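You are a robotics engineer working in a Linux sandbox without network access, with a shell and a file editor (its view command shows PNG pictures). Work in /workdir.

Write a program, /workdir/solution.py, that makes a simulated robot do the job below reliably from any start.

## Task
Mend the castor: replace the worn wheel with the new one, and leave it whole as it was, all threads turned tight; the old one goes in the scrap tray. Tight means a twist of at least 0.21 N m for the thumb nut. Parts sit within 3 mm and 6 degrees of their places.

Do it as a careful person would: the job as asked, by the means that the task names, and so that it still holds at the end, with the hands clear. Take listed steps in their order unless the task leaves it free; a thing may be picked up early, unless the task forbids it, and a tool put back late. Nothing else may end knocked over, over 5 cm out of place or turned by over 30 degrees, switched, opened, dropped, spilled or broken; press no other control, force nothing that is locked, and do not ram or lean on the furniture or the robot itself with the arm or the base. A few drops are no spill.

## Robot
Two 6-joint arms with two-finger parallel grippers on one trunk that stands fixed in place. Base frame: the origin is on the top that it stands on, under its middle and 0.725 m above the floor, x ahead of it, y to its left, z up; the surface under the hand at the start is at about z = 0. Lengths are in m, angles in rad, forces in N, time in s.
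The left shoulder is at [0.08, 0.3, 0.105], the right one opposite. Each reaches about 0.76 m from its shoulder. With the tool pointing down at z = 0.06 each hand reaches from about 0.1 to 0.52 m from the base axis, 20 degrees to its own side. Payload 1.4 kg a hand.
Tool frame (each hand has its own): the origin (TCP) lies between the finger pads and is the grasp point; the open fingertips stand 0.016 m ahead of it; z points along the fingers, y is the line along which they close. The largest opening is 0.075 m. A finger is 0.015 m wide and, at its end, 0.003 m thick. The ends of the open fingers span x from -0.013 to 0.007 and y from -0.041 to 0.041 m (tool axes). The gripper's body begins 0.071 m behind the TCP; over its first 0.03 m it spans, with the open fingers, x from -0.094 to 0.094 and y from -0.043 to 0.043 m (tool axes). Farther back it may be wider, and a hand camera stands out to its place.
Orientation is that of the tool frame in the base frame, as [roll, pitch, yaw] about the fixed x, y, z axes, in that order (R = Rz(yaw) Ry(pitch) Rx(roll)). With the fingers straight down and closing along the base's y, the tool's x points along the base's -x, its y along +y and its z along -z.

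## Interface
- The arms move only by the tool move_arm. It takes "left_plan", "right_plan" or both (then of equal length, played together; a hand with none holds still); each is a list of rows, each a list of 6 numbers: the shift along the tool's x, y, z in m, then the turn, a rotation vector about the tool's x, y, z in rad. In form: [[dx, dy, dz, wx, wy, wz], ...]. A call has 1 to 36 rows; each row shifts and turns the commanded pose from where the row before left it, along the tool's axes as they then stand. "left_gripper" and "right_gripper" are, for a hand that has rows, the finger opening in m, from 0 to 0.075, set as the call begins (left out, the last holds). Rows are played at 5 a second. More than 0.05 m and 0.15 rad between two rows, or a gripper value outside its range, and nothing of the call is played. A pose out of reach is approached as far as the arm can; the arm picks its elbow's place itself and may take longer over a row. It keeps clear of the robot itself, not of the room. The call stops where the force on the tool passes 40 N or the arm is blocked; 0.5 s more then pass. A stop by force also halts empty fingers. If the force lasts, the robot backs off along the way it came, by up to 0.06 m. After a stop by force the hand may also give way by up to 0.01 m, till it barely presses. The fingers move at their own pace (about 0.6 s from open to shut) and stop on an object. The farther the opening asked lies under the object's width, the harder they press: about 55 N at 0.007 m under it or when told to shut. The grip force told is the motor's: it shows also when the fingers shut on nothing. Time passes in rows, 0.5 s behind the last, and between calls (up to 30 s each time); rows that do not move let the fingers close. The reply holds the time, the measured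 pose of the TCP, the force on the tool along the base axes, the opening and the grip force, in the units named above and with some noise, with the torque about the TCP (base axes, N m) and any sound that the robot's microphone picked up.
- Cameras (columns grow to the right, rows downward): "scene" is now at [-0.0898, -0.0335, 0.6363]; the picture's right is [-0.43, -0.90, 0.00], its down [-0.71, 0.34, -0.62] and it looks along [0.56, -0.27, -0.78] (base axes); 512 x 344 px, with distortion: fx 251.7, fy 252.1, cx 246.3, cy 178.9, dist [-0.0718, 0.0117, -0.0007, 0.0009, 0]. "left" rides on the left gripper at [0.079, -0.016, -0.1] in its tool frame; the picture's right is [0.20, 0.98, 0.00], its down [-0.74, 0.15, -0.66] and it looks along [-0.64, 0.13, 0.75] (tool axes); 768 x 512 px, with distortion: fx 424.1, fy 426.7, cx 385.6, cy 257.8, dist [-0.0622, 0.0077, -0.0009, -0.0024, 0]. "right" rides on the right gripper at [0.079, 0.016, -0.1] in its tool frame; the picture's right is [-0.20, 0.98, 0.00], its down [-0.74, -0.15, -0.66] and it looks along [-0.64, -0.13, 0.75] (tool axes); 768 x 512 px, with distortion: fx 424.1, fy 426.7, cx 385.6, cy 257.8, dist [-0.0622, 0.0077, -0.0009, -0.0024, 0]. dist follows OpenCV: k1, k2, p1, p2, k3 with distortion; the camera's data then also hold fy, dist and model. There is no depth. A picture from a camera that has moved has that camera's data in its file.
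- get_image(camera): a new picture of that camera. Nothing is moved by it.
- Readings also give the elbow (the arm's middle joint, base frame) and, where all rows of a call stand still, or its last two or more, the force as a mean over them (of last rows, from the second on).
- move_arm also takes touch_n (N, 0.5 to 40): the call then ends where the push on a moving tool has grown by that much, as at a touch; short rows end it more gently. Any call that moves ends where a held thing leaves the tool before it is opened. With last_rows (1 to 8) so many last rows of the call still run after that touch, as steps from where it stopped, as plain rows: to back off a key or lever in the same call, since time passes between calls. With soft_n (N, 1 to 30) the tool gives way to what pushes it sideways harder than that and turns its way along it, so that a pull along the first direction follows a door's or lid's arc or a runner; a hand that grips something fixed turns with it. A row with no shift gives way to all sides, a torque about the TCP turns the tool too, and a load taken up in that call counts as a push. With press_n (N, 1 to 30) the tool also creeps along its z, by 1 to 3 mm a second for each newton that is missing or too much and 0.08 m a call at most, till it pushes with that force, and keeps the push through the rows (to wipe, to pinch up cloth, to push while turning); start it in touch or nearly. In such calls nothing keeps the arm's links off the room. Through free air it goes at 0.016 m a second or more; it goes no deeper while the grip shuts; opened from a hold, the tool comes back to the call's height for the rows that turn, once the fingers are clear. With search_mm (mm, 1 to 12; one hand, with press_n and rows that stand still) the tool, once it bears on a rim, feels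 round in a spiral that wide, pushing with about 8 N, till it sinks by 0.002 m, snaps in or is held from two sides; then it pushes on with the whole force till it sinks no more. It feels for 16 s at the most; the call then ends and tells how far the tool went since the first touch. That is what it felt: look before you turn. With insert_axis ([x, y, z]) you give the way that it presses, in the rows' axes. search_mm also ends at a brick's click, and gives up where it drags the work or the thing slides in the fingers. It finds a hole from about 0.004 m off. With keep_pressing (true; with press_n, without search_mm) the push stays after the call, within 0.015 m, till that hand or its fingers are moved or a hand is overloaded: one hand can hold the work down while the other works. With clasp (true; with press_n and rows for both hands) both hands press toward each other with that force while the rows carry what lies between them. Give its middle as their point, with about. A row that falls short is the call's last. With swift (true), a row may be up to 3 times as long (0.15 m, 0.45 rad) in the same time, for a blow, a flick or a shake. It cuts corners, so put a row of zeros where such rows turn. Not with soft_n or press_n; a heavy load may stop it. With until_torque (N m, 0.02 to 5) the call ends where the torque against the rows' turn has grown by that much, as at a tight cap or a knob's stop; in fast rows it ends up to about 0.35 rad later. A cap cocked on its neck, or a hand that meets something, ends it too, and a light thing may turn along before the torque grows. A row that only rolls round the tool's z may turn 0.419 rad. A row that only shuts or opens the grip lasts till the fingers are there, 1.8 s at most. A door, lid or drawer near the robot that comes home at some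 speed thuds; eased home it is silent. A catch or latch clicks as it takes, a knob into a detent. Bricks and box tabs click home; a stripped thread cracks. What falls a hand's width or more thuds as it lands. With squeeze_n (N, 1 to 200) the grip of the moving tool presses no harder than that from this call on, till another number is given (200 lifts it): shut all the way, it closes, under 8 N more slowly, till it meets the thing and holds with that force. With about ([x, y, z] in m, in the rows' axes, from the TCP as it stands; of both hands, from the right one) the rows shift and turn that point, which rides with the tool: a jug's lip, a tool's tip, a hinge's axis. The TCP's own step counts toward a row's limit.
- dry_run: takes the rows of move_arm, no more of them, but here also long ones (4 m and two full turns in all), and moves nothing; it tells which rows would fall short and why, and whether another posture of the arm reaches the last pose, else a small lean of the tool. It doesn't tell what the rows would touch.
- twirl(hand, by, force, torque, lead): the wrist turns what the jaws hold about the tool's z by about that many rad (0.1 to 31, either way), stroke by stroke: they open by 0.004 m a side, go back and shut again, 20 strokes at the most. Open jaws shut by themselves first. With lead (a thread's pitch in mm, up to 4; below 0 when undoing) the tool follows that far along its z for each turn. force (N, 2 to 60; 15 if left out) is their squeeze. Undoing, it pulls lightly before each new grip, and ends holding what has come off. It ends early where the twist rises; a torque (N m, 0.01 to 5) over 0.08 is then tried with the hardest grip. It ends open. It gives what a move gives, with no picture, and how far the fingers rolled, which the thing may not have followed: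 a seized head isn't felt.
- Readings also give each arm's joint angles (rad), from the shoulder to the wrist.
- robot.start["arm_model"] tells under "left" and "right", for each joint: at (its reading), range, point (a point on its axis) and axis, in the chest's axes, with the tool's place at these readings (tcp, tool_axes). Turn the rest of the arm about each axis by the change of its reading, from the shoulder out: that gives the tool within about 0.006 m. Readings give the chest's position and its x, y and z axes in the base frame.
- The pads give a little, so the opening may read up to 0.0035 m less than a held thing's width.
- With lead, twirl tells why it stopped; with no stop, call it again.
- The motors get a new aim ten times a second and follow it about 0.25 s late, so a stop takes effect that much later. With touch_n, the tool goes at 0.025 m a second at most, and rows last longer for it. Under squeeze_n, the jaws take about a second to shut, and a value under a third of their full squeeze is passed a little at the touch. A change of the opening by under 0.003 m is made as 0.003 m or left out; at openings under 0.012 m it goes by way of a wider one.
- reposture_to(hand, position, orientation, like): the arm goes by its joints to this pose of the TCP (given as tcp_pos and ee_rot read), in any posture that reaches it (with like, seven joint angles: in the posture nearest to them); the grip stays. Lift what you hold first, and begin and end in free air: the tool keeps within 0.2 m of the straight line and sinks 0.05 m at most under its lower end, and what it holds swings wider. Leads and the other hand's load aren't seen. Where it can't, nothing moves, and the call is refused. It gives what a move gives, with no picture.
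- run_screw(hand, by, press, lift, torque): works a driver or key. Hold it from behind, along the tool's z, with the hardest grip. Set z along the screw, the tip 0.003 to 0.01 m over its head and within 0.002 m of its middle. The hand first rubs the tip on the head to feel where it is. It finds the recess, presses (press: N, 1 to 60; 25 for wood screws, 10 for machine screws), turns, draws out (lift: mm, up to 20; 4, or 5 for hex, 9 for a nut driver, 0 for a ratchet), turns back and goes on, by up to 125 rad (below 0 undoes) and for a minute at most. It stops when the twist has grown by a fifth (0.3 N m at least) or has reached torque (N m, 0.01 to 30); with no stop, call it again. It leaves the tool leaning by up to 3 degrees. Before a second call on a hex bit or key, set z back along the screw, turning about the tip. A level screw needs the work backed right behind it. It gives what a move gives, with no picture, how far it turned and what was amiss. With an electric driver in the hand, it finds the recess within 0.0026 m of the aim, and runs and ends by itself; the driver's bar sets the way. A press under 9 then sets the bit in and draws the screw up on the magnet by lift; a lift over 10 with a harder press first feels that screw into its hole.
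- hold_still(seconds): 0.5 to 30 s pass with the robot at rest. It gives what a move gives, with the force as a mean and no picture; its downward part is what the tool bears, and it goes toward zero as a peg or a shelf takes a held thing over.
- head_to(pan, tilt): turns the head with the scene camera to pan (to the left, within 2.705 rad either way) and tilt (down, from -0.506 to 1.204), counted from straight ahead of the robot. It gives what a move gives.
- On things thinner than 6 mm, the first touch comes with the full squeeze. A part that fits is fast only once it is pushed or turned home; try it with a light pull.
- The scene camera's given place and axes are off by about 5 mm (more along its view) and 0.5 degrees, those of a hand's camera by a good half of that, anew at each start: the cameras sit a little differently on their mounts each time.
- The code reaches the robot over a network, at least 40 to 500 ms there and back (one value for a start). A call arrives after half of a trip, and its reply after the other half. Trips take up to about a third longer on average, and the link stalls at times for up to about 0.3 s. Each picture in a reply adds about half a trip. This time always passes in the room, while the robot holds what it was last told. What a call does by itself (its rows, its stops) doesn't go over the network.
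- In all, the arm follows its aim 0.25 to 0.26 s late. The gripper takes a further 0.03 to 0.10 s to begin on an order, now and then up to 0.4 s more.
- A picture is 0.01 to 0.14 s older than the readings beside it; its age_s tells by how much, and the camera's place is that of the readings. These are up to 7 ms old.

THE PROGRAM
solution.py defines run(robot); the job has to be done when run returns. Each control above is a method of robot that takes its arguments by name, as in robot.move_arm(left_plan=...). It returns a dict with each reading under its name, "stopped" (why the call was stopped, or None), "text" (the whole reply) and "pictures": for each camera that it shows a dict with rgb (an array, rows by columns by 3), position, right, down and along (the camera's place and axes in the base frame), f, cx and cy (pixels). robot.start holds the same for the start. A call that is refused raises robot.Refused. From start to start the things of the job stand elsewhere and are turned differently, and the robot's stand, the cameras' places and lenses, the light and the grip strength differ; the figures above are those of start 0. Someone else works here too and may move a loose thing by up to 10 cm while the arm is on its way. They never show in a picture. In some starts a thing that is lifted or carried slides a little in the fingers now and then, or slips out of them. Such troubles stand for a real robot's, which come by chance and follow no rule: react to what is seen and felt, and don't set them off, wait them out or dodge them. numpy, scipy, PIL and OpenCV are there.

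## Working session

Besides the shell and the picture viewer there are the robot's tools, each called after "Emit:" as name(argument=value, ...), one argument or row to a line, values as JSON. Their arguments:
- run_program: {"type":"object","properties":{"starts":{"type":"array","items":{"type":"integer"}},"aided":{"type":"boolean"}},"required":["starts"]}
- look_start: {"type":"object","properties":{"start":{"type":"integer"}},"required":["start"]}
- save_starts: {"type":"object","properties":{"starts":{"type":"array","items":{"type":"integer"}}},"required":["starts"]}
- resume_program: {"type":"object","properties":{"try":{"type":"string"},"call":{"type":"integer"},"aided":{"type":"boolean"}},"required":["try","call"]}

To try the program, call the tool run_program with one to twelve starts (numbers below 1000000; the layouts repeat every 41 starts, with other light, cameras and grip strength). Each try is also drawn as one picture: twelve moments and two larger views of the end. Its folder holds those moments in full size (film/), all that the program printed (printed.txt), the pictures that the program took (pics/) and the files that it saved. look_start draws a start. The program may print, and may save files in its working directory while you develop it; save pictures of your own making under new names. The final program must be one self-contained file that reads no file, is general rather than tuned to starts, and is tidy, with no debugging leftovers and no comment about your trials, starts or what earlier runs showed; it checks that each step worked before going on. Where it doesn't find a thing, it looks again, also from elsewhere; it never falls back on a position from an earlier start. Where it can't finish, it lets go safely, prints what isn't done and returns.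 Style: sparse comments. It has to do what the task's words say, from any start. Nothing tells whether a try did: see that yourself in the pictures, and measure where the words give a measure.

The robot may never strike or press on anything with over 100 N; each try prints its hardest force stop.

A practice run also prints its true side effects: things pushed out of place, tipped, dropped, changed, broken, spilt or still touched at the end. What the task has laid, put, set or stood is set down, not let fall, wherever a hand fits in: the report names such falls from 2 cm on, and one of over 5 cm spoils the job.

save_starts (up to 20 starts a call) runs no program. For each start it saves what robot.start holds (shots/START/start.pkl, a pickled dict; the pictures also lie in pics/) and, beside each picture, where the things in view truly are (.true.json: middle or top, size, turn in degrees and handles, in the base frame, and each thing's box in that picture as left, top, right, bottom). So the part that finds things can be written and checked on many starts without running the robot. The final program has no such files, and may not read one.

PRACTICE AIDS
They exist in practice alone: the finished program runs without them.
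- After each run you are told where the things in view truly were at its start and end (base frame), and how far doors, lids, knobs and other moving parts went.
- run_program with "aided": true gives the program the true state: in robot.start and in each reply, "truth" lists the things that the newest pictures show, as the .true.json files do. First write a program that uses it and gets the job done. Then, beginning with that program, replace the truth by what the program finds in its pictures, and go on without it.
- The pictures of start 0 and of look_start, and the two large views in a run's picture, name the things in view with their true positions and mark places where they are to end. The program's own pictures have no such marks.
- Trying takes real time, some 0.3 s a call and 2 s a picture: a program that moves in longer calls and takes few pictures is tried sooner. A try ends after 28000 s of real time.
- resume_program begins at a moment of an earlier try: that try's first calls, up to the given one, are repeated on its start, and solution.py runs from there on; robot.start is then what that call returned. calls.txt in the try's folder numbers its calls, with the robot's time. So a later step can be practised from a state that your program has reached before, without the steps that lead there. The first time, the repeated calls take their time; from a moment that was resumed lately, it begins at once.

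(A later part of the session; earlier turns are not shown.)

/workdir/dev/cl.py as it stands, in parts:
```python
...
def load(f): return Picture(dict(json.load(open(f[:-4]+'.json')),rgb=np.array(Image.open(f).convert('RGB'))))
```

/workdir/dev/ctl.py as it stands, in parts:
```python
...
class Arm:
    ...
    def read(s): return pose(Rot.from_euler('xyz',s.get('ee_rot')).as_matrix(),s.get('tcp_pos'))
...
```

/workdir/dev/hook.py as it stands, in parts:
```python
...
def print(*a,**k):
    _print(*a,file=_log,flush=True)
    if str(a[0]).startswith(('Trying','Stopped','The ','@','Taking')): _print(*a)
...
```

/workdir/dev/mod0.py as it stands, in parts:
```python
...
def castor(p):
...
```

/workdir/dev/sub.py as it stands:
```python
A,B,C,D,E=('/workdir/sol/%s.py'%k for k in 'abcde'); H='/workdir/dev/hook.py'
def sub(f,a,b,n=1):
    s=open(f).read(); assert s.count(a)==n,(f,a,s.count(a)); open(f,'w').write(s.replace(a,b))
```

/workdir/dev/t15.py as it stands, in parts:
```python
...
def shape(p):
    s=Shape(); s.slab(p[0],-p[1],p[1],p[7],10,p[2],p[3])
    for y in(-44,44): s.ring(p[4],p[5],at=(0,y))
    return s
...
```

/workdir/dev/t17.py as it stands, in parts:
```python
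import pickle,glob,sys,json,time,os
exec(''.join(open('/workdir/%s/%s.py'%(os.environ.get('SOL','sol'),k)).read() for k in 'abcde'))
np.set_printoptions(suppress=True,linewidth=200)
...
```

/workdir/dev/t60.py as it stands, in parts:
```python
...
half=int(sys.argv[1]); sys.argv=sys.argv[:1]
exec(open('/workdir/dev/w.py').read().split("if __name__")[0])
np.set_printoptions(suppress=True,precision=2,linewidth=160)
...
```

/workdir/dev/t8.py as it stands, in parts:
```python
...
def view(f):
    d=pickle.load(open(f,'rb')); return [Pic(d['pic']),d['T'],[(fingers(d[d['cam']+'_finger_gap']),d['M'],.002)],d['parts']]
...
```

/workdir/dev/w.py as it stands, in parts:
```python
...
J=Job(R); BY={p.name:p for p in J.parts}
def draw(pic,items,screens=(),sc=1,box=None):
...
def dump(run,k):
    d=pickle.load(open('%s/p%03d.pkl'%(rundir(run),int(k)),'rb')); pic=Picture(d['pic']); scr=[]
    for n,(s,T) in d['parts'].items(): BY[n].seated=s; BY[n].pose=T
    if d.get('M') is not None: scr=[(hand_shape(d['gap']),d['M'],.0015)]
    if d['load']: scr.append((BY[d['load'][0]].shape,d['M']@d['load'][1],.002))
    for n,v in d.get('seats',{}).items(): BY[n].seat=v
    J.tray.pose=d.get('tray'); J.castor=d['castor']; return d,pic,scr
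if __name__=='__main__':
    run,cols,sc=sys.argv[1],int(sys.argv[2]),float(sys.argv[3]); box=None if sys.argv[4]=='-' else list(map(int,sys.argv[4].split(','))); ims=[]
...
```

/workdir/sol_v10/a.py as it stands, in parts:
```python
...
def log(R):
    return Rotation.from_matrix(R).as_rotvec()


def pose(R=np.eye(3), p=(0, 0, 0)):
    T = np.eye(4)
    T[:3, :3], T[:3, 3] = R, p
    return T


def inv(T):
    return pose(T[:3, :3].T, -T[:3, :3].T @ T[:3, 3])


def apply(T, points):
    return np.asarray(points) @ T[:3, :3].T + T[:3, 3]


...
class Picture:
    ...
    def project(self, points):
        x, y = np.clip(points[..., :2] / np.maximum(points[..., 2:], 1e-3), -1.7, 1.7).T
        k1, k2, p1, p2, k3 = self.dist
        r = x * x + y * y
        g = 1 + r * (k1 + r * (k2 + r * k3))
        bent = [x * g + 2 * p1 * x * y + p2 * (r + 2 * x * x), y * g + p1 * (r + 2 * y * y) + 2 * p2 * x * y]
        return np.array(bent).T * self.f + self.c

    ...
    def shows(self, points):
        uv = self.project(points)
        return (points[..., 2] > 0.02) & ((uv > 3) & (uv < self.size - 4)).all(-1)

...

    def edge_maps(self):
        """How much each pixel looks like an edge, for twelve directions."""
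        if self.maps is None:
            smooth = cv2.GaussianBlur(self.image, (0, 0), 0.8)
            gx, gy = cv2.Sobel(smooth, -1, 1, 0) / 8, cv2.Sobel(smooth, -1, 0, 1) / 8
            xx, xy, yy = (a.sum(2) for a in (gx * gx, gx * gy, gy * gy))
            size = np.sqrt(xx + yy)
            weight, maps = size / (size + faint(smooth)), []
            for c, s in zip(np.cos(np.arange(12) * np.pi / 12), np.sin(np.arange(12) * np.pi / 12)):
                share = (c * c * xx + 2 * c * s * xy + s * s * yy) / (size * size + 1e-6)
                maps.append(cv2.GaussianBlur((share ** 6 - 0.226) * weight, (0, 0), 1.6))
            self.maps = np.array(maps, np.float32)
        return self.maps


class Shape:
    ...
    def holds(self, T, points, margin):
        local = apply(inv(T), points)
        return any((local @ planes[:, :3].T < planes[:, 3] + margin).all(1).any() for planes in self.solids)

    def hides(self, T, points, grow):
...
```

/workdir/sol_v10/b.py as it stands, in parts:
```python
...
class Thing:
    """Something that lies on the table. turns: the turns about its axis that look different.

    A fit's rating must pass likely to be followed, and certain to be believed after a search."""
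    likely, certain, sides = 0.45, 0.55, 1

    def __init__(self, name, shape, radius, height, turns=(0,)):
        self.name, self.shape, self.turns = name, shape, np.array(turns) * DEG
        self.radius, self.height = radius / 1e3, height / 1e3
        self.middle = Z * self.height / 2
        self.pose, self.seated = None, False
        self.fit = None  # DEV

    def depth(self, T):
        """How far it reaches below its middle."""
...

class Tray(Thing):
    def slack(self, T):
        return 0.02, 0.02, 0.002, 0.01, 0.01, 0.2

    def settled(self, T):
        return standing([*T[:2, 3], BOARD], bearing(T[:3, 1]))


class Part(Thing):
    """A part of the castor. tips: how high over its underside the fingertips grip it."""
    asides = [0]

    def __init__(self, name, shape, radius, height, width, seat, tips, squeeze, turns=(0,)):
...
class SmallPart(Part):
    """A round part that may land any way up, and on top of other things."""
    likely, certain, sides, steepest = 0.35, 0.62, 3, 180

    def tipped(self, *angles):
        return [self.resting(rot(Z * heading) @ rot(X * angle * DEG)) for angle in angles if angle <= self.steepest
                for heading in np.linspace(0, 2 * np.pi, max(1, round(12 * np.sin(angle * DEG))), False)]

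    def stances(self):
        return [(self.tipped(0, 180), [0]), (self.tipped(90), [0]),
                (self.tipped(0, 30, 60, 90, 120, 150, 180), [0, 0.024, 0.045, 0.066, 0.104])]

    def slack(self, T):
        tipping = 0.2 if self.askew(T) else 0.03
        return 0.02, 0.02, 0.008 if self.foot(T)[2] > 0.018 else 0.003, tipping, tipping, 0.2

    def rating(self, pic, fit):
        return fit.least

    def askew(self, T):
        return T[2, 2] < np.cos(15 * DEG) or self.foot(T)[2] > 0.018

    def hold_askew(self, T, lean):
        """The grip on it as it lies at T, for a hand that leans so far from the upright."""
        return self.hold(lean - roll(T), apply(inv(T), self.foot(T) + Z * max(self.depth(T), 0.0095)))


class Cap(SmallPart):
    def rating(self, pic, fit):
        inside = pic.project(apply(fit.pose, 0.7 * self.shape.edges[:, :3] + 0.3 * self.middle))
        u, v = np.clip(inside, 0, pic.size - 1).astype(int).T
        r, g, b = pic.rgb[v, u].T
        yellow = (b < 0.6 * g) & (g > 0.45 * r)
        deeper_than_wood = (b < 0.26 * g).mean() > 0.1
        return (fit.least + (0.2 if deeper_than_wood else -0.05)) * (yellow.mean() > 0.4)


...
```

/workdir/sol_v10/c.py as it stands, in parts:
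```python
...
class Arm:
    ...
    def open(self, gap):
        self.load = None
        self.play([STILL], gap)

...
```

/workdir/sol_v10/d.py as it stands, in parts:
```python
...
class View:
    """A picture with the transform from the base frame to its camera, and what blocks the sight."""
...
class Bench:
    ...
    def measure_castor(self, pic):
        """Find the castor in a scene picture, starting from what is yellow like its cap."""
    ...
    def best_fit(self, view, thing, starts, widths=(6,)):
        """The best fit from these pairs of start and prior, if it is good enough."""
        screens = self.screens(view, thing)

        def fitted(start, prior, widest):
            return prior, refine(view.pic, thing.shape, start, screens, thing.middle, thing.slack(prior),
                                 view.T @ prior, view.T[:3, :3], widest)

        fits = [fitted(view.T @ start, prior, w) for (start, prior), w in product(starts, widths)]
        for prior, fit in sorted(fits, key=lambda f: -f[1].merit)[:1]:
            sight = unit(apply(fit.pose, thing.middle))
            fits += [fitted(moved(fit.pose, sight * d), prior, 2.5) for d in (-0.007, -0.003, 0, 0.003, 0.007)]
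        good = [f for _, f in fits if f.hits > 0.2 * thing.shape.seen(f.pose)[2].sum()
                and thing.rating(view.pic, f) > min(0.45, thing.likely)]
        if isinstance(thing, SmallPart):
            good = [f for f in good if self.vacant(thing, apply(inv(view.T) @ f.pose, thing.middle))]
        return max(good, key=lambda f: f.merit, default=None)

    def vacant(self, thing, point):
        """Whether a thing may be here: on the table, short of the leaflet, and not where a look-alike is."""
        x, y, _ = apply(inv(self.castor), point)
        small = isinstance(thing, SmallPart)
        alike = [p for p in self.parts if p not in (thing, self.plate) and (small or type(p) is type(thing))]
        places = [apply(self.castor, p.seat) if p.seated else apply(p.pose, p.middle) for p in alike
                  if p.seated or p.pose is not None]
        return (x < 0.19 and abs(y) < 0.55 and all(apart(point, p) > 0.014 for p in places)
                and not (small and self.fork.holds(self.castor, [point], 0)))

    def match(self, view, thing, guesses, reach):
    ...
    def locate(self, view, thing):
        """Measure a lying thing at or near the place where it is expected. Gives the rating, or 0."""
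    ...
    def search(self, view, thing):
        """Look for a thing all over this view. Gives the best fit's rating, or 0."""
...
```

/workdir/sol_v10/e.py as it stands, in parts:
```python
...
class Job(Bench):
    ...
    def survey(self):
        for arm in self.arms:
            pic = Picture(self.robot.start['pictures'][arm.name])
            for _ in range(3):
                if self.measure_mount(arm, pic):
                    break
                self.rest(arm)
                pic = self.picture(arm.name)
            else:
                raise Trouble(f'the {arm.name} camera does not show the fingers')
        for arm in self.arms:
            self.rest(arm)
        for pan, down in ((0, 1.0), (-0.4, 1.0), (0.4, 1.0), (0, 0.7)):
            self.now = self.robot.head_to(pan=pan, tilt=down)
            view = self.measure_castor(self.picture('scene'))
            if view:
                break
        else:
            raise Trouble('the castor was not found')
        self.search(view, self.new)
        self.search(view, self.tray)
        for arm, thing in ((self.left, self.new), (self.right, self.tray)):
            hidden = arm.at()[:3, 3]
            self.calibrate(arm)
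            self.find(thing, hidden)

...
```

Emit:
run_program(
  starts=[246],
  aided=true,
)

```text
start 246: the program ran to its end; ended at 54 s after 34 calls; force stops 0; side effects: none; picture: runs/068_start246/film.png
truly, at the start (base frame, m): new wheel middle [0.308, 0.042, 0.031], turned 170.0 degrees; side plate middle [0.3, -0.159, 0.099], turned -90.0 degrees; thumb nut middle [0.3, -0.203, 0.111], turned -90.0 degrees; thumb nut middle [0.3, -0.115, 0.111], turned -90.0 degrees; yellow axle cap middle [0.3, -0.115, 0.126], turned -90.0 degrees; worn wheel middle [0.3, -0.115, 0.059], turned -90.0 degrees; castor fork in its holder middle [0.3, -0.178, 0.068], turned -90.0 degrees; scrap tray middle [0.31, -0.45, 0.023], turned -90.0 degrees; repair board middle [0.32, -0.115, 0.005], turned -90.0 degrees; castor leaflet middle [0.572, -0.118, 0.133], turned -93.0 degrees; yut throwing stick middle [0.43, 0.582, 0.046], turned -90.0 degrees; yut throwing stick middle [0.43, 0.614, 0.046], turned -90.0 degrees; game tray middle [0.43, 0.63, 0.05], turned -180.0 degrees; new year envelope middle [0.65, 0.65, 0.036], its own corners [[0.597, 0.564, 0.035], [0.687, 0.556, 0.035], [0.703, 0.736, 0.035], [0.613, 0.744, 0.035]], 100% lying open
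truly, at the end (base frame, m): new wheel middle [0.308, 0.042, 0.031], turned 170.0 degrees; side plate middle [0.3, -0.159, 0.099], turned -90.0 degrees; thumb nut middle [0.3, -0.203, 0.111], turned -90.0 degrees; thumb nut middle [0.3, -0.115, 0.111], turned -90.0 degrees; yellow axle cap middle [0.3, -0.115, 0.126], turned -90.0 degrees; worn wheel middle [0.3, -0.115, 0.059], turned -90.0 degrees; scrap tray top [0.31, -0.45, 0.013], turned -90.0 degrees; castor fork in its holder middle [0.3, -0.178, 0.068], turned -90.0 degrees; scrap tray middle [0.31, -0.45, 0.023], turned -90.0 degrees; repair board middle [0.32, -0.115, 0.005], turned -90.0 degrees; castor leaflet middle [0.572, -0.118, 0.133], turned -93.0 degrees; yut throwing stick middle [0.43, 0.614, 0.046], turned -90.0 degrees; game tray middle [0.43, 0.63, 0.05], turned -180.0 degrees; yut throwing stick middle [0.43, 0.646, 0.046], turned -90.0 degrees; yut throwing stick middle [0.43, 0.678, 0.046], turned -90.0 degrees
truly, parts that move: ginger sweet carton back flap turns from 0 (shut) to 108 (open) degrees: 106 at the start, 106 to 106 on the way, 106 at the end
@ tray [  26.  -168.3    8.6] new [  6.8 158.    8.1] t 54.2
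```

```bash
cd /workdir && cp solution_066.py solution.py; cat runs/068_start246/log.txt | cut -c1-130
```

```text
  search   new wheel 0.72/359 at [  2.6 156.1  12.3] ax [0.11 0.06 0.99] hd 91.0
  search   scrap tray 0.69/91 at [  27.7 -169.9    8.6] ax [0. 0. 1.] hd 90.6
L0 l t23 sc 0.74/636 inn [-3.2 -3.3  1.5] 2.9 tcp [-43.8  38.5 211.1]
L1 l t28 sc 0.70/619 inn [ 1.4  0.1 -0.6] 0.3 tcp [-30.3  29.  194. ]
L2 l t32 sc 0.72/659 inn [-1.  -0.8  0.2] 0.3 tcp [-32.8  29.  192.7]
L3 l t35 sc 0.74/322 inn [-1.1  0.4  1.4] 0.6 tcp [-33.1 189.9 179.7]
  loc   new wheel 0.75/417 at [  6.8 158.    8.1] ax [0.   0.01 1.  ] hd 93.5
L4 r t42 sc 0.79/768 inn [0.1 7.2 0.4] 2.8 tcp [-51.3 -55.5 215.9]
L5 r t46 sc 0.78/697 inn [0.9 0.5 0.1] 0.2 tcp [-36.  -55.2 199.1]
L6 r t50 sc 0.84/715 inn [ 0.4 -1.  -0.4] 0.4 tcp [-36.9 -55.9 198.2]
L7 r t54 sc 0.74/456 inn [ 1.4 -0.8  0.1] 0.4 tcp [  -8.1 -173.5  179.6]
  loc   scrap tray 0.77/58 at [  26.  -168.3    8.6] ax [0. 0. 1.] hd 90.9
@ tray [  26.  -168.3    8.6] new [  6.8 158.    8.1] t 54.2
     truth new wheel [  8. 157.  31.] 170.0 0
```

```bash
cd /workdir && grep -h "scrap tray" runs/0[456]*/log.txt | grep -E "loc" | grep -v NOT | awk '{split($4,a,"/"); r=int(a[2]/10)*10; c[r]++} END{for(x in c) print x,c[x]}' | sort -n | tr '\n' ';'; grep -H -B1 "loc   scrap tray" runs/0[456]*/log.txt | grep -E "loc" | awk '{split($5,a,"/"); if (a[2]<100) print}' | cut -c1-120; python3 dev/w.py 68_246 2 0.8 - 1 7 6
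```

```text
40 1;50 1;60 1;70 40;80 52;90 47;100 28;110 2;120 1;runs/051_start132/log.txt:  loc   scrap tray 0.94/75 at [   5.5 -335.7   12.7] ax [-0.01  0.01  1.  ] hd 90.1
runs/051_start132/log.txt:  loc   scrap tray 0.93/83 at [   5.9 -336.    12.2] ax [-0.01  0.    1.  ] hd 90.1
runs/051_start132/log.txt:  loc   scrap tray 0.95/84 at [   7.8 -336.7   10.1] ax [0. 0. 1.] hd 90.2
runs/051_start133/log.txt:  loc   scrap tray 0.87/93 at [  12.  -333.4    8.8] ax [0.01 0.02 1.  ] hd 180.1
runs/051_start133/log.txt:  loc   scrap tray 0.86/80 at [   7.3 -334.8   10.6] ax [0.02 0.03 1.  ] hd 180.8
runs/051_start133/log.txt:  loc   scrap tray 0.95/90 at [  10.5 -335.7    4.8] ax [0.02 0.01 1.  ] hd 180.3
runs/051_start134/log.txt:  loc   scrap tray 0.93/71 at [   4.6 -335.7   13.1] ax [-0.01  0.    1.  ] hd 90.1
runs/051_start134/log.txt:  loc   scrap tray 0.90/65 at [   4.3 -338.5   10.5] ax [ 0.   -0.01  1.  ] hd 89.6
runs/051_start134/log.txt:  loc   scrap tray 0.92/70 at [   6.2 -339.2    7.2] ax [ 0.   -0.02  1.  ] hd 90.0
runs/051_start135/log.txt:  loc   scrap tray 0.92/88 at [   9.7 -334.7    8.1] ax [0.   0.01 1.  ] hd 90.0
runs/051_start135/log.txt:  loc   scrap tray 0.88/84 at [  11.  -333.6    9.8] ax [-0.03  0.01  1.  ] hd 90.7
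runs/051_start136/log.txt:  loc   scrap tray 0.84/94 at [   4.9 -331.7   11.4] ax [0.03 0.03 1.  ] hd 89.9
runs/051_start137/log.txt:  loc   scrap tray 0.90/83 at [   7.8 -334.5    8.2] ax [0.02 0.02 1.  ] hd 89.4
runs/051_start137/log.txt:  loc   scrap tray 0.92/78 at [   6.1 -336.3   10.3] ax [0.02 0.03 1.  ] hd 89.7
runs/051_start137/log.txt:  loc   scrap tray 0.93/81 at [   8.1 -336.5   10.2] ax [0.01 0.03 1.  ] hd 89.6
runs/051_start138/log.txt:  loc   scrap tray 0.98/78 at [   6.5 -337.    11.5] ax [0.01 0.02 1.  ] hd 90.1
runs/051_start138/log.txt:  loc   scrap tray 0.93/77 at [  14.  -336.4    3.2] ax [0.01 0.03 1.  ] hd 89.8
runs/051_start138/log.txt:  loc   scrap tray 0.97/82 at [   6.  -339.4    2.7] ax [0.01 0.03 1.  ] hd 89.9
runs/051_start139/log.txt:  loc   scrap tray 0.92/89 at [   6.7 -336.6   13.8] ax [0.   0.03 1.  ] hd 179.3
runs/051_start139/log.txt:  loc   scrap tray 0.89/83 at [   9.5 -334.    12.9] ax [0.   0.02 1.  ] hd 180.0
runs/051_start140/log.txt:  loc   scrap tray 0.88/96 at [  10.1 -333.5   13.1] ax [0.   0.01 1.  ] hd 90.6
runs/051_start140/log.txt:  loc   scrap tray 0.87/95 at [  12.8 -333.4   10.6] ax [-0.01  0.01  1.  ] hd 90.5
runs/051_start141/log.txt:  loc   scrap tray 0.92/94 at [   4.1 -336.    10. ] ax [0.01 0.01 1.  ] hd 89.7
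runs/051_start141/log.txt:  loc   scrap tray 0.94/93 at [   4.9 -336.4   10.4] ax [0.   0.01 1.  ] hd 89.6
runs/051_start142/log.txt:  loc   scrap tray 0.84/96 at [   8.9 -334.7    8.7] ax [-0.01  0.    1.  ] hd 89.6
runs/051_start142/log.txt:  loc   scrap tray 0.84/90 at [   8.3 -335.1    7.5] ax [-0.01  0.01  1.  ] hd 89.7
runs/051_start142/log.txt:  loc   scrap tray 0.85/88 at [   9.  -334.7    8.2] ax [-0.01  0.01  1.  ] hd 89.5
runs/051_start143/log.txt:  loc   scrap tray 0.86/97 at [   8.3 -333.     9.3] ax [0.01 0.02 1.  ] hd 89.6
runs/051_start143/log.txt:  loc   scrap tray 0.90/87 at [   2.1 -336.2    9. ] ax [0.02 0.02 1.  ] hd 89.5
runs/051_start143/log.txt:  loc   scrap tray 0.92/91 at [   5.  -337.     1.2] ax [0.03 0.   1.  ] hd 89.7
runs/053_start151/log.txt:  loc   scrap tray 0.89/78 at [   4.2 -336.5   11.4] ax [-0.01  0.01  1.  ] hd 89.6
runs/053_start151/log.txt:  loc   scrap tray 0.92/83 at [   4.9 -336.4   11.8] ax [-0.01  0.01  1.  ] hd 89.5
runs/053_start151/log.txt:  loc   scrap tray 0.92/72 at [  10.7 -336.2    6. ] ax [-0.01  0.02  1.  ] hd 89.2
runs/053_start152/log.txt:  loc   scrap tray 0.87/98 at [   8.5 -338.5    4.5] ax [0.01 0.01 1.  ] hd 89.4
runs/053_start152/log.txt:  loc   scrap tray 0.91/89 at [   4.7 -337.4    9.2] ax [0.   0.02 1.  ] hd 88.8
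runs/053_start152/log.txt:  loc   scrap tray 0.87/86 at [   7.2 -336.1    6.5] ax [-0.01  0.02  1.  ] hd 89.0
runs/058_start156/log.txt:  loc   scrap tray 0.92/82 at [  13.4 -334.9    9.6] ax [0.   0.01 1.  ] hd 90.5
runs/058_start156/log.txt:  loc   scrap tray 0.93/85 at [  17.8 -336.2    5.6] ax [0.01 0.01 1.  ] hd 90.5
runs/058_start156/log.txt:  loc   scrap tray 0.94/83 at [  14.5 -335.8    5.6] ax [0. 0. 1.] hd 90.4
runs/058_start157/log.txt:  loc   scrap tray 0.88/97 at [   8.5 -333.5    8.6] ax [0.02 0.02 1.  ] hd 89.8
runs/058_start157/log.txt:  loc   scrap tray 0.91/99 at [   9.7 -333.6    9.1] ax [0.02 0.02 1.  ] hd 89.7
runs/058_start158/log.txt:  loc   scrap tray 0.75/87 at [   7.5 -328.1    2.5] ax [ 0.01 -0.13  0.99] hd 89.8
runs/058_start158/log.txt:  loc   scrap tray 0.74/84 at [  10.7 -329.8   -3.8] ax [ 0.01 -0.17  0.99] hd 90.0
runs/058_start158/log.txt:  loc   scrap tray 0.75/86 at [   8.4 -329.    -3.8] ax [ 0.01 -0.17  0.98] hd 90.1
runs/058_start158/log.txt:  loc   scrap tray 0.76/87 at [   8.4 -328.8   -3.5] ax [ 0.02 -0.17  0.98] hd 90.1
runs/058_start158/log.txt:  loc   scrap tray 0.74/86 at [   8.2 -327.4   -3.1] ax [ 0.02 -0.14  0.99] hd 90.0
runs/058_start158/log.txt:  loc   scrap tray 0.75/86 at [   4.9 -327.6    2.1] ax [ 0.01 -0.13  0.99] hd 90.0
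runs/058_start158/log.txt:  loc   scrap tray 0.68/75 at [   8.4 -329.     1.3] ax [ 0.   -0.13  0.99] hd 89.8
runs/058_start159/log.txt:  loc   scrap tray 0.93/92 at [   9.6 -334.2   10.8] ax [0.01 0.01 1.  ] hd 90.0
runs/058_start159/log.txt:  loc   scrap tray 0.91/88 at [   9.3 -334.3   11.6] ax [0.01 0.02 1.  ] hd 90.0
runs/058_start160/log.txt:  loc   scrap tray 0.86/84 at [   2.4 -335.3   11.6] ax [0.01 0.02 1.  ] hd 89.2
runs/058_start160/log.txt:  loc   scrap tray 0.90/86 at [   3.2 -335.3   11.3] ax [0.01 0.02 1.  ] hd 89.0
runs/058_start160/log.txt:  loc   scrap tray 0.90/86 at [   4.7 -335.7    9.9] ax [0.01 0.03 1.  ] hd 88.9
runs/058_start161/log.txt:  loc   scrap tray 0.88/99 at [   9.4 -335.    10.8] ax [0.01 0.   1.  ] hd 89.6
runs/058_start161/log.txt:  loc   scrap tray 0.82/86 at [   7.1 -334.6   12. ] ax [0.04 0.02 1.  ] hd 89.6
runs/058_start161/log.txt:  loc   scrap tray 0.85/92 at [   8.3 -333.1   10.3] ax [0.01 0.01 1.  ] hd 89.6
runs/058_start162/log.txt:  loc   scrap tray 0.82/96 at [   6.5 -332.7   14.2] ax [0.01 0.02 1.  ] hd 89.7
runs/058_start162/log.txt:  loc   scrap tray 0.84/93 at [   5.4 -332.5   13.1] ax [0.02 0.02 1.  ] hd 89.7
runs/058_start162/log.txt:  loc   scrap tray 0.90/98 at [   7.8 -334.4    7.1] ax [0.02 0.01 1.  ] hd 89.6
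runs/058_start163/log.txt:  loc   scrap tray 0.93/76 at [   5.8 -336.1   12. ] ax [0.01 0.02 1.  ] hd 89.3
runs/058_start163/log.txt:  loc   scrap tray 0.90/78 at [   8.6 -336.2    5. ] ax [0.01 0.   1.  ] hd 89.3
runs/058_start163/log.txt:  loc   scrap tray 0.93/82 at [   8.7 -336.     4.4] ax [0.   0.01 1.  ] hd 89.3
runs/058_start165/log.txt:  loc   scrap tray 0.86/75 at [  10.3 -335.5   11.9] ax [0. 0. 1.] hd 90.6
runs/058_start165/log.txt:  loc   scrap tray 0.93/76 at [  13.5 -337.5   10.5] ax [0. 0. 1.] hd 90.8
runs/058_start165/log.txt:  loc   scrap tray 0.93/79 at [  16.5 -337.1    5.6] ax [0.01 0.01 1.  ] hd 90.6
runs/058_start168/log.txt:  loc   scrap tray 0.95/97 at [   6.4 -334.5    8.9] ax [0.   0.01 1.  ] hd 89.6
runs/058_start168/log.txt:  loc   scrap tray 0.96/91 at [   7.7 -334.7    8. ] ax [0.   0.01 1.  ] hd 89.5
runs/058_start178/log.txt:  loc   scrap tray 0.90/85 at [   6.7 -335.    11.5] ax [0.02 0.02 1.  ] hd 89.8
runs/058_start178/log.txt:  loc   scrap tray 0.94/85 at [   8.3 -335.3    9.9] ax [0.01 0.03 1.  ] hd 89.6
runs/058_start181/log.txt:  loc   scrap tray 0.88/95 at [   3.7 -333.1   10.8] ax [-0.01  0.01  1.  ] hd 89.6
runs/058_start181/log.txt:  loc   scrap tray 0.86/93 at [   5.5 -333.3   10.5] ax [0.   0.01 1.  ] hd 89.5
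runs/059_start182/log.txt:  loc   scrap tray 0.87/80 at [   6.7 -333.3    8.6] ax [0. 0. 1.] hd 90.0
runs/059_start182/log.txt:  loc   scrap tray 0.92/83 at [  10.3 -334.5    8.6] ax [0. 0. 1.] hd 90.0
runs/059_start183/log.txt:  loc   scrap tray 0.90/99 at [   6.7 -335.5    8.6] ax [0. 0. 1.] hd 89.3
runs/059_start184/log.txt:  loc   scrap tray 0.85/93 at [   6.4 -333.1    8.6] ax [0. 0. 1.] hd 89.7
runs/059_start184/log.txt:  loc   scrap tray 0.93/90 at [   5.9 -333.3    8.6] ax [0. 0. 1.] hd 89.6
runs/059_start184/log.txt:  loc   scrap tray 0.87/84 at [   6.2 -334.5    8.6] ax [0. 0. 1.] hd 89.6
runs/059_start185/log.txt:  loc   scrap tray 0.93/83 at [   9.6 -336.2    8.6] ax [0. 0. 1.] hd 90.3
runs/059_start185/log.txt:  loc   scrap tray 0.91/84 at [  10.2 -336.1    8.6] ax [0. 0. 1.] hd 90.3
runs/059_start186/log.txt:  loc   scrap tray 0.85/77 at [   5.2 -335.8    8.6] ax [0. 0. 1.] hd 90.3
runs/059_start186/log.txt:  loc   scrap tray 0.85/79 at [   8.  -335.8    8.6] ax [0. 0. 1.] hd 90.0
runs/059_start186/log.txt:  loc   scrap tray 0.86/77 at [   9.2 -336.8    8.6] ax [0. 0. 1.] hd 90.3
runs/059_start187/log.txt:  loc   scrap tray 0.88/98 at [   6.2 -333.4    8.6] ax [0. 0. 1.] hd 89.6
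runs/059_start187/log.txt:  loc   scrap tray 0.86/89 at [   5.7 -333.5    8.6] ax [0. 0. 1.] hd 89.7
runs/059_start188/log.txt:  loc   scrap tray 0.89/96 at [  10.  -333.8    8.6] ax [0. 0. 1.] hd 90.1
runs/059_start189/log.txt:  loc   scrap tray 0.89/98 at [   5.3 -332.8    8.6] ax [0. 0. 1.] hd 89.7
runs/059_start189/log.txt:  loc   scrap tray 0.90/98 at [   6.9 -334.6    8.6] ax [0. 0. 1.] hd 89.6
runs/059_start190/log.txt:  loc   scrap tray 0.94/83 at [   8.8 -336.1    8.6] ax [0. 0. 1.] hd 90.4
runs/059_start190/log.txt:  loc   scrap tray 0.91/82 at [  10.3 -336.4    8.6] ax [0. 0. 1.] hd 90.2
runs/059_start190/log.txt:  loc   scrap tray 0.94/84 at [  10.3 -336.1    8.6] ax [0. 0. 1.] hd 90.2
runs/059_start191/log.txt:  loc   scrap tray 0.91/79 at [  10.3 -334.8    8.6] ax [0. 0. 1.] hd 90.2
runs/059_start191/log.txt:  loc   scrap tray 0.91/80 at [   8.8 -335.9    8.6] ax [0. 0. 1.] hd 90.0
runs/059_start191/log.txt:  loc   scrap tray 0.93/82 at [  10.4 -335.8    8.6] ax [0. 0. 1.] hd 90.0
runs/059_start192/log.txt:  loc   scrap tray 0.89/79 at [   7.8 -335.8    8.6] ax [0. 0. 1.] hd 90.2
runs/059_start192/log.txt:  loc   scrap tray 0.85/79 at [   8.6 -335.9    8.6] ax [0. 0. 1.] hd 90.1
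runs/059_start192/log.txt:  loc   scrap tray 0.90/78 at [  14.6 -334.9    8.6] ax [0. 0. 1.] hd 90.1
runs/059_start193/log.txt:  loc   scrap tray 0.81/90 at [   3.7 -337.8    8.6] ax [0. 0. 1.] hd 89.6
runs/059_start193/log.txt:  loc   scrap tray 0.85/85 at [   6.7 -336.6    8.6] ax [0. 0. 1.] hd 89.2
runs/059_start193/log.txt:  loc   scrap tray 0.93/89 at [   6.2 -334.4    8.6] ax [0. 0. 1.] hd 89.4
runs/060_start194/log.txt:  loc   scrap tray 0.88/98 at [   5.5 -334.     8.6] ax [0. 0. 1.] hd 179.1
runs/060_start194/log.txt:  loc   scrap tray 0.89/89 at [   3.6 -334.1    8.6] ax [0. 0. 1.] hd 179.3
runs/060_start194/log.txt:  loc   scrap tray 0.90/84 at [   8.  -335.5    8.6] ax [0. 0. 1.] hd 179.4
runs/060_start195/log.txt:  loc   scrap tray 0.86/97 at [   9.6 -336.     8.6] ax [0. 0. 1.] hd 90.2
runs/060_start200/log.txt:  loc   scrap tray 0.91/98 at [   8.2 -332.9    8.6] ax [0. 0. 1.] hd 89.7
runs/060_start200/log.txt:  loc   scrap tray 0.94/90 at [   7.1 -334.7    8.6] ax [0. 0. 1.] hd 89.7
runs/060_start200/log.txt:  loc   scrap tray 0.95/93 at [   7.3 -334.6    8.6] ax [0. 0. 1.] hd 89.8
runs/060_start201/log.txt:  loc   scrap tray 0.87/77 at [   3.8 -335.9    8.6] ax [0. 0. 1.] hd 90.2
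runs/060_start201/log.txt:  loc   scrap tray 0.84/79 at [   8.4 -337.1    8.6] ax [0. 0. 1.] hd 89.8
runs/060_start201/log.txt:  loc   scrap tray 0.90/48 at [   8.1 -336.8    8.6] ax [0. 0. 1.] hd 89.9
runs/060_start201/log.txt:  loc   scrap tray 0.86/76 at [   8.6 -335.6    8.6] ax [0. 0. 1.] hd 90.0
runs/060_start204/log.txt:  loc   scrap tray 0.96/76 at [   7.4 -335.9    8.6] ax [0. 0. 1.] hd 90.0
runs/060_start204/log.txt:  loc   scrap tray 0.94/76 at [   7.8 -335.8    8.6] ax [0. 0. 1.] hd 90.0
runs/060_start204/log.txt:  loc   scrap tray 0.96/73 at [  11.3 -335.6    8.6] ax [0. 0. 1.] hd 89.9
runs/060_start206/log.txt:  loc   scrap tray 0.94/87 at [   6.  -334.1    8.6] ax [0. 0. 1.] hd 179.5
runs/060_start206/log.txt:  loc   scrap tray 0.92/76 at [   6.2 -334.3    8.6] ax [0. 0. 1.] hd 179.4
runs/060_start208/log.txt:  loc   scrap tray 0.90/95 at [   6.7 -334.3    8.6] ax [0. 0. 1.] hd 89.6
runs/060_start208/log.txt:  loc   scrap tray 0.89/87 at [   8.1 -335.     8.6] ax [0. 0. 1.] hd 89.3
runs/060_start209/log.txt:  loc   scrap tray 0.92/98 at [   9.  -334.6    8.6] ax [0. 0. 1.] hd 90.2
runs/060_start209/log.txt:  loc   scrap tray 0.93/95 at [   9.  -334.4    8.6] ax [0. 0. 1.] hd 90.2
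runs/060_start209/log.txt:  loc   scrap tray 0.94/86 at [   9.8 -334.6    8.6] ax [0. 0. 1.] hd 90.1
runs/060_start210/log.txt:  loc   scrap tray 0.93/79 at [   9.5 -334.3    8.6] ax [0. 0. 1.] hd 89.9
runs/060_start210/log.txt:  loc   scrap tray 0.93/77 at [  10.  -334.3    8.6] ax [0. 0. 1.] hd 89.9
runs/060_start210/log.txt:  loc   scrap tray 0.96/73 at [  10.4 -335.4    8.6] ax [0. 0. 1.] hd 89.8
runs/060_start222/log.txt:  loc   scrap tray 0.86/92 at [   8.8 -333.5    8.6] ax [0. 0. 1.] hd 180.4
runs/065_start164/log.txt:  loc   scrap tray 0.83/93 at [   8.2 -334.6    8.6] ax [0. 0. 1.] hd 90.3
runs/065_start166/log.txt:  loc   scrap tray 0.87/98 at [   7.7 -333.2    8.6] ax [0. 0. 1.] hd 90.2
runs/065_start167/log.txt:  loc   scrap tray 0.89/93 at [   6.3 -336.7    8.6] ax [0. 0. 1.] hd 179.8
runs/065_start167/log.txt:  loc   scrap tray 0.92/87 at [   7.2 -336.3    8.6] ax [0. 0. 1.] hd 179.8
runs/065_start169/log.txt:  loc   scrap tray 0.91/73 at [   7.7 -335.     8.6] ax [0. 0. 1.] hd 89.7
runs/065_start170/log.txt:  loc   scrap tray 0.93/78 at [   8.1 -334.6    8.6] ax [0. 0. 1.] hd 89.2
runs/065_start170/log.txt:  loc   scrap tray 0.92/79 at [   5.7 -336.1    8.6] ax [0. 0. 1.] hd 89.2
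runs/065_start170/log.txt:  loc   scrap tray 0.94/83 at [   8.4 -335.8    8.6] ax [0. 0. 1.] hd 89.4
runs/065_start171/log.txt:  loc   scrap tray 0.87/97 at [   6.  -336.4    8.6] ax [0. 0. 1.] hd 89.7
runs/065_start171/log.txt:  loc   scrap tray 0.91/77 at [   6.4 -336.6    8.6] ax [0. 0. 1.] hd 89.5
runs/065_start171/log.txt:  loc   scrap tray 0.90/78 at [   9.7 -336.4    8.6] ax [0. 0. 1.] hd 89.5
runs/065_start173/log.txt:  loc   scrap tray 0.97/73 at [   9.  -335.7    8.6] ax [0. 0. 1.] hd 90.6
runs/065_start173/log.txt:  loc   scrap tray 0.92/72 at [   9.9 -335.9    8.6] ax [0. 0. 1.] hd 90.4
runs/065_start174/log.txt:  loc   scrap tray 0.93/91 at [   7.6 -331.5    8.6] ax [0. 0. 1.] hd 90.3
runs/065_start174/log.txt:  loc   scrap tray 0.92/91 at [  12.  -334.8    8.6] ax [0. 0. 1.] hd 90.3
runs/065_start175/log.txt:  loc   scrap tray 0.93/71 at [   3.2 -336.     8.6] ax [0. 0. 1.] hd 89.9
runs/065_start175/log.txt:  loc   scrap tray 0.94/75 at [   5.5 -335.8    8.6] ax [0. 0. 1.] hd 89.6
runs/068_start246/log.txt:  loc   scrap tray 0.77/58 at [  26.  -168.3    8.6] ax [0. 0. 1.] hd 90.9
```

View /workdir/pics/m.png

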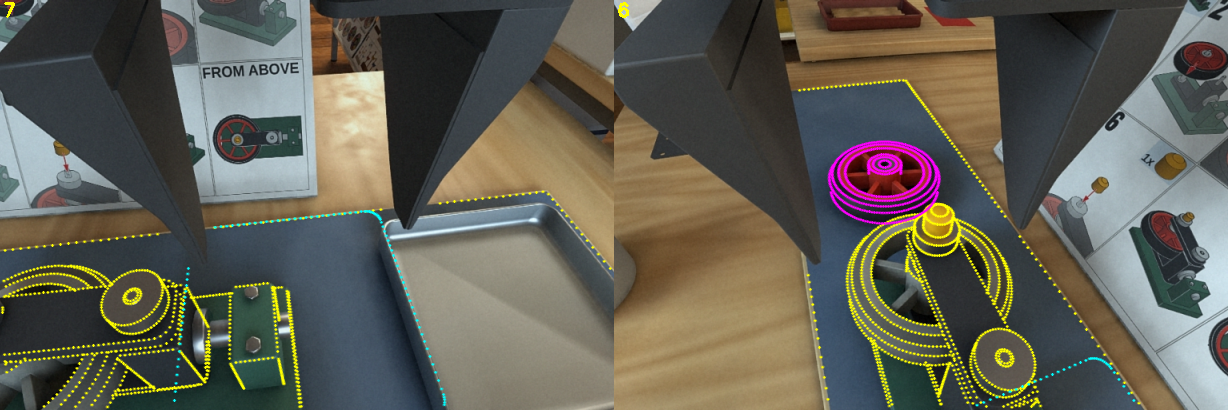

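```bash
cd /workdir && cat > dev/t61.py <<'EOF'
# collect true tray views
import sys,re
sys.argv=sys.argv[:1]
exec(open('/workdir/dev/w.py').read().split("if __name__")[0])
items=[]
for d in sorted(glob.glob('/workdir/runs/0[56]*_start*')):
    try: L=open(d+'/log.txt').read().split('\n')
    except: continue
    k=None
    for l in L:
        m=re.match(r'L(\d+) ',l)
        if m: k=int(m[1])
        m=re.match(r'  loc   scrap tray ([\d.]+)/(\d+) at \[(.*?)\]',l)
        if m and k is not None and glob.glob(d+'/p%03d.pkl'%k): items.append((d.split('/')[-1].replace('start',''),k,float(m[1]),int(m[2])))
pickle.dump(items,open('/workdir/dev/trayitems.pkl','wb')); print(len(items))
ims=[]
for run,k,s,h in items[3::len(items)//12][:12]:
    d,pic,scr=dump(run,k); im=draw(pic,[],scr,.42); cv2.putText(im,'%s:%d %.2f/%d'%(run,k,s,h),(3,16),0,.5,(0,255,255),1); ims.append(im)
cv2.imwrite('/workdir/pics/m.png',np.vstack([np.hstack(ims[k:k+4]) for k in range(0,12,4)]))
EOF
python3 dev/t61.py
```

```text
173
```

View /workdir/pics/m.png

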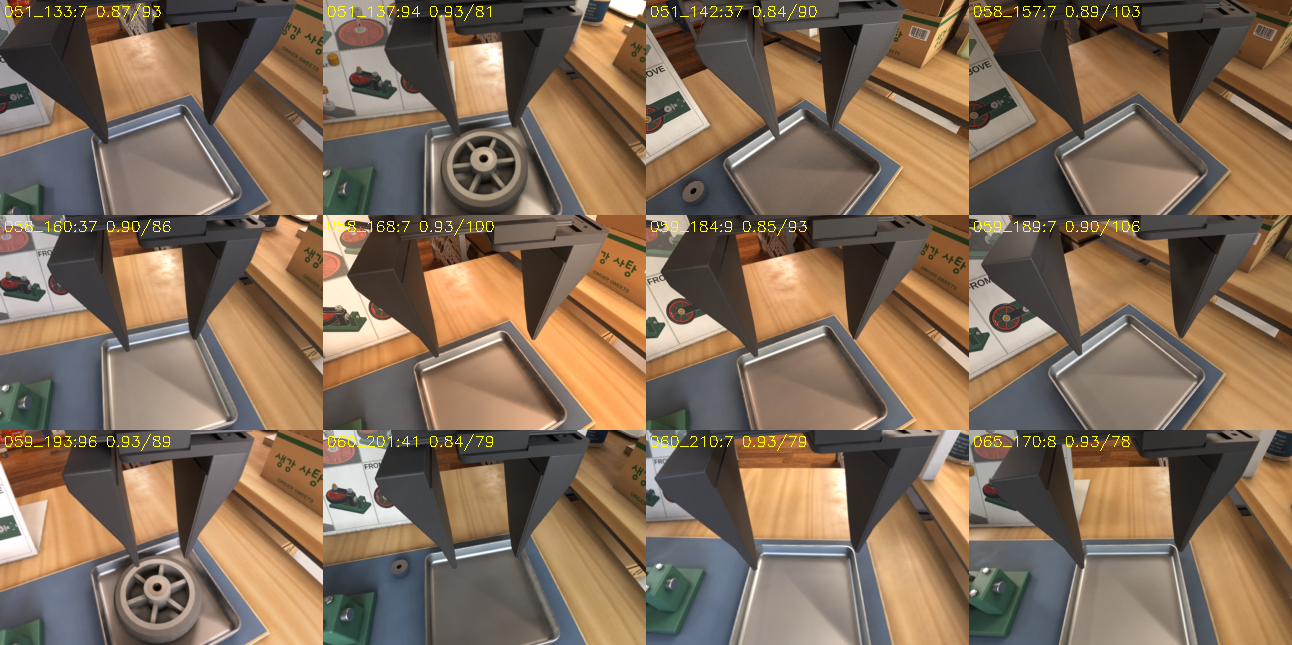

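```bash
cd /workdir && cat > dev/t62.py <<'EOF'
import sys,re,json
sys.argv=sys.argv[:1]
exec(open('/workdir/dev/w.py').read().split("if __name__")[0])
np.set_printoptions(suppress=True,precision=2,linewidth=160)
def col(pic,T,pts,scr):
    P=apply(T,pts); ok=pic.shows(P)
    for s,pl,g in scr: ok&=~s.hides(pl,P,g)
    if ok.sum()<3: return np.nan
    u,v=pic.project(P[ok]).astype(int).T; r,g,b=pic.rgb[v,u].T.astype(float); return np.median((r-b)/(r+b+10))
floor=np.array([(x,y,.013) for x in np.linspace(-.06,.06,7) for y in np.linspace(-.06,.06,7) if np.hypot(x,y)>.066])+[.01,-.335,0]
mat=np.array([(x,y,.009) for x in np.linspace(-.08,.12,9) for y in (-.2,-.22)])
wood=np.array([(x,y,0) for x in (.16,.18,-.13,-.15) for y in np.linspace(-.5,-.3,9)])
out=[]
for run,k,s,h in pickle.load(open('dev/trayitems.pkl','rb')):
    if run=='068_246': continue
    d,pic,scr=dump(run,k); T=d['T']@d['castor']; out.append([col(pic,T,p,scr) for p in (floor,mat,wood)])
out=np.array(out); q=[0,2,10,50,90,98,100]
for n,c in zip(('floor','mat','wood'),out.T): print(n,np.nanpercentile(c,q))
print('floor-mat',np.nanpercentile(out[:,0]-out[:,1],q),'wood-floor',np.nanpercentile(out[:,2]-out[:,0],q))
sc=[]
for f in sorted(glob.glob('runs/0[3-6]*_start*/pics/00[5-9]_scene.json')+glob.glob('runs/0[3-6]*_start*/pics/01[0-2]_scene.json')):
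    s=int(re.search(r'start(\d+)',f)[1]); t=[x for g in glob.glob('shots/%d/pics/*scene*.true.json'%(s%41)) for x in (lambda j:j if isinstance(j,list) else j['things'])(json.load(open(g))) if x['name']=='worn wheel']
    if not t: continue
    pic=Picture(dict(json.load(open(f)),rgb=cv2.imread(f[:-4]+'png')[:,:,::-1])); T=inv(pic.pose)@pose(p=np.array(t[0]['centre'])*[1,1,0])
    sc.append((f,t[0]['centre'],[col(pic,T,p,[]) for p in (floor,mat*[1,-1,1],wood*[1,-1,1])]))
pickle.dump([s[:2] for s in sc],open('dev/scenes.pkl','wb'))
out=np.array([s[2] for s in sc]); print(len(out))
for n,c in zip(('floor','mat','wood'),out.T): print(n,np.nanpercentile(c,q))
EOF
python3 dev/t62.py
```

```text
floor [0.04 0.05 0.07 0.12 0.16 0.18 0.24]
mat [-0.18 -0.16 -0.14 -0.09 -0.03  0.    0.03]
wood [0.18 0.26 0.29 0.33 0.37 0.38 0.41]
floor-mat [0.09 0.16 0.18 0.2  0.24 0.25 0.25] wood-floor [0.1  0.16 0.18 0.21 0.24 0.26 0.27]
129
floor [0.04 0.05 0.08 0.12 0.17 0.2  0.21]
mat [-0.17 -0.15 -0.12 -0.06  0.    0.2   0.37]
wood [0.03 0.05 0.1  0.3  0.39 0.42 0.43]
```

```bash
cd /workdir && cat > /tmp/e4.py <<'EOF'
import sys; sys.path.insert(0,'/workdir/dev')
from sub import *
sub(A,'''    def edge_maps(self):''','''    def colours(self, points):
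        """Red, green and blue at these points; the border's where they are out of view."""
        u, v = np.clip(self.project(points), 0, self.size - 1).astype(int).T
        return self.rgb[v, u].T.astype(float)

    def edge_maps(self):''')
sub(B,'''        inside = pic.project(apply(fit.pose, 0.7 * self.shape.edges[:, :3] + 0.3 * self.middle))
        u, v = np.clip(inside, 0, pic.size - 1).astype(int).T
        r, g, b = pic.rgb[v, u].T
''','''        r, g, b = pic.colours(apply(fit.pose, 0.7 * self.shape.edges[:, :3] + 0.3 * self.middle))
''')
sub(B,'''class Tray(Thing):
    def slack''','''class Tray(Thing):
    likely, certain, berth = 0.55, 0.7, 0.07

    def rating(self, pic, fit):
        """Its floor is warmer in colour than the mat around it, and less so than the wood."""
        rim = self.shape.edges[:, :3] * [1, 1, 0]
        r, _, b = pic.colours(apply(fit.pose, np.vstack([0.75 * rim, 1.15 * rim, 1.4 * rim])))
        floor, around = np.split((r - b) / (r + b + 10), [len(rim)])
        self.warm = np.median(floor) - np.percentile(around, 10)  # DEV
        return fit.score * (0.07 < np.median(floor) - np.percentile(around, 10) < 0.33)

    def slack''')
sub(B,'''    A fit's rating must pass likely to be followed, and certain to be believed after a search."""
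    likely, certain, sides = 0.45, 0.55, 1
''','''    A fit's rating must pass likely to be followed, and certain to be believed after a search.
    Where a berth is given, the thing's middle lies at least that far outside the fork."""
    likely, certain, sides, berth = 0.45, 0.55, 1, None
''')
sub(B,"likely, certain, sides, steepest = 0.35, 0.62, 3, 180","likely, certain, sides, berth, steepest = 0.35, 0.62, 3, 0, 180")
sub(D,"and not (small and self.fork.holds(self.castor, [point], 0)))","and (thing.berth is None or not self.fork.holds(self.castor, [point], thing.berth)))")
sub(D,'''        if isinstance(thing, SmallPart):
            good = [''','''        if thing.berth is not None:
            good = [''')
EOF
python3 /tmp/e4.py; cat > dev/t63.py <<'EOF'
# tray: true hand views, scene views, and views without the tray
import sys,re,json,os
mode,half=sys.argv[1],int(sys.argv[2]); sys.argv=sys.argv[:1]
exec(open('/workdir/dev/w.py').read().split("if __name__")[0].replace("/workdir/sol/","/workdir/%s/"%os.environ.get('SOL','sol')))
np.set_printoptions(suppress=True,precision=2,linewidth=160)
tray=J.tray; TRUE=np.array([.01,-.335,.0086])
def off(): return (apply(inv(J.castor),tray.pose[:3,3])-TRUE)[:2]*1e3
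def warm(pic):
    tray.warm=0; tray.rating(pic,tray.fit); return tray.warm
if mode=='true':
    W=[]
    for run,k,s,h in pickle.load(open('dev/trayitems.pkl','rb'))[half::2]:
        d,pic,scr=dump(run,k); tray.pose=J.castor@pose(p=TRUE+[.01,.005,0]); r=J.locate(View(pic,d['T'],scr),tray); W.append((r,warm(pic)))
        if r<.75 or np.hypot(*off())>8: print(run,k,'%.2f'%r,off(),'%.2f'%W[-1][1])
    print(np.percentile(W,[0,2,10,50,90,98,100],axis=0).T)
if mode=='scene':
    W=[]
    for f,c in pickle.load(open('dev/scenes.pkl','rb'))[::-1][half::2]:
        pic=Picture(dict(json.load(open(f)),rgb=cv2.imread(f[:-4]+'png')[:,:,::-1]))
        for p in J.parts: p.seated=p is not J.new; p.pose=None
        tray.pose=None; v=J.measure_castor(pic); r=J.search(v,tray)
        if not r: print(f[5:17],'not found'); continue
        W.append((r,warm(pic)))
        if np.hypot(*off())>15: print(f[5:17],'%.2f/%d'%(r,tray.fit.hits),off(),'%.2f'%W[-1][1],flush=True)
    print(len(W),np.percentile(W,[0,2,10,50,90,98,100],axis=0).T)
if mode=='false':
    rng=np.random.default_rng(0); fs=sorted(glob.glob('runs/06[05]_start*/p*.pkl')+glob.glob('runs/05[89]_start*/p00*.pkl')); rng.shuffle(fs); n=0
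    for f in fs[half::2]:
        d,pic,scr=dump(f.split('/')[1].replace('start',''),int(f[-7:-4]))
        if d['load'] or inv(d['T'])[2,3]<.24: continue
        n+=1; tray.pose=None; r=J.search(View(pic,d['T'],scr),tray)
        if r and np.hypot(*off())>15: print(f[5:],'%.2f/%d'%(r,tray.fit.hits),off(),'%.2f'%warm(pic),flush=True)
        if n>=90: break
    print(n)
EOF
for m in true scene; do (python3 dev/t63.py $m 0 > /tmp/a0.txt 2>&1 & python3 dev/t63.py $m 1 > /tmp/a1.txt 2>&1; wait); echo == $m; cat /tmp/a0.txt /tmp/a1.txt | head -50; done
```

```text
== true
051_132 7 0.90 [ 9.34 -0.74] 0.24
051_137 37 0.86 [-19.12  -2.04] 0.19
051_138 97 0.92 [-6.51 -5.78] 0.22
058_157 37 0.75 [-19.82  -3.84] 0.21
058_165 7 0.85 [11.68 -0.87] 0.24
060_204 126 0.86 [ 8.62 -0.91] 0.22
065_169 37 0.83 [10.03 -0.99] 0.25
[[0.75 0.82 0.85 0.9  0.94 0.95 0.98]
 [0.09 0.19 0.2  0.23 0.25 0.27 0.28]]
051_134 37 0.78 [-24.97  -4.17] 0.23
051_136 37 0.84 [-7.24  3.52] 0.24
058_163 7 0.85 [ 9.06 -1.09] 0.20
060_210 181 0.90 [ 9.36 -0.67] 0.23
065_175 37 0.88 [ 9.87 -0.75] 0.23
[[0.78 0.8  0.83 0.9  0.94 0.95 0.97]
 [0.09 0.19 0.2  0.23 0.25 0.26 0.27]]
Still running in the background as job /tmp/bash_jobs.1000/b84b6991cdfc (pid 17029).
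```

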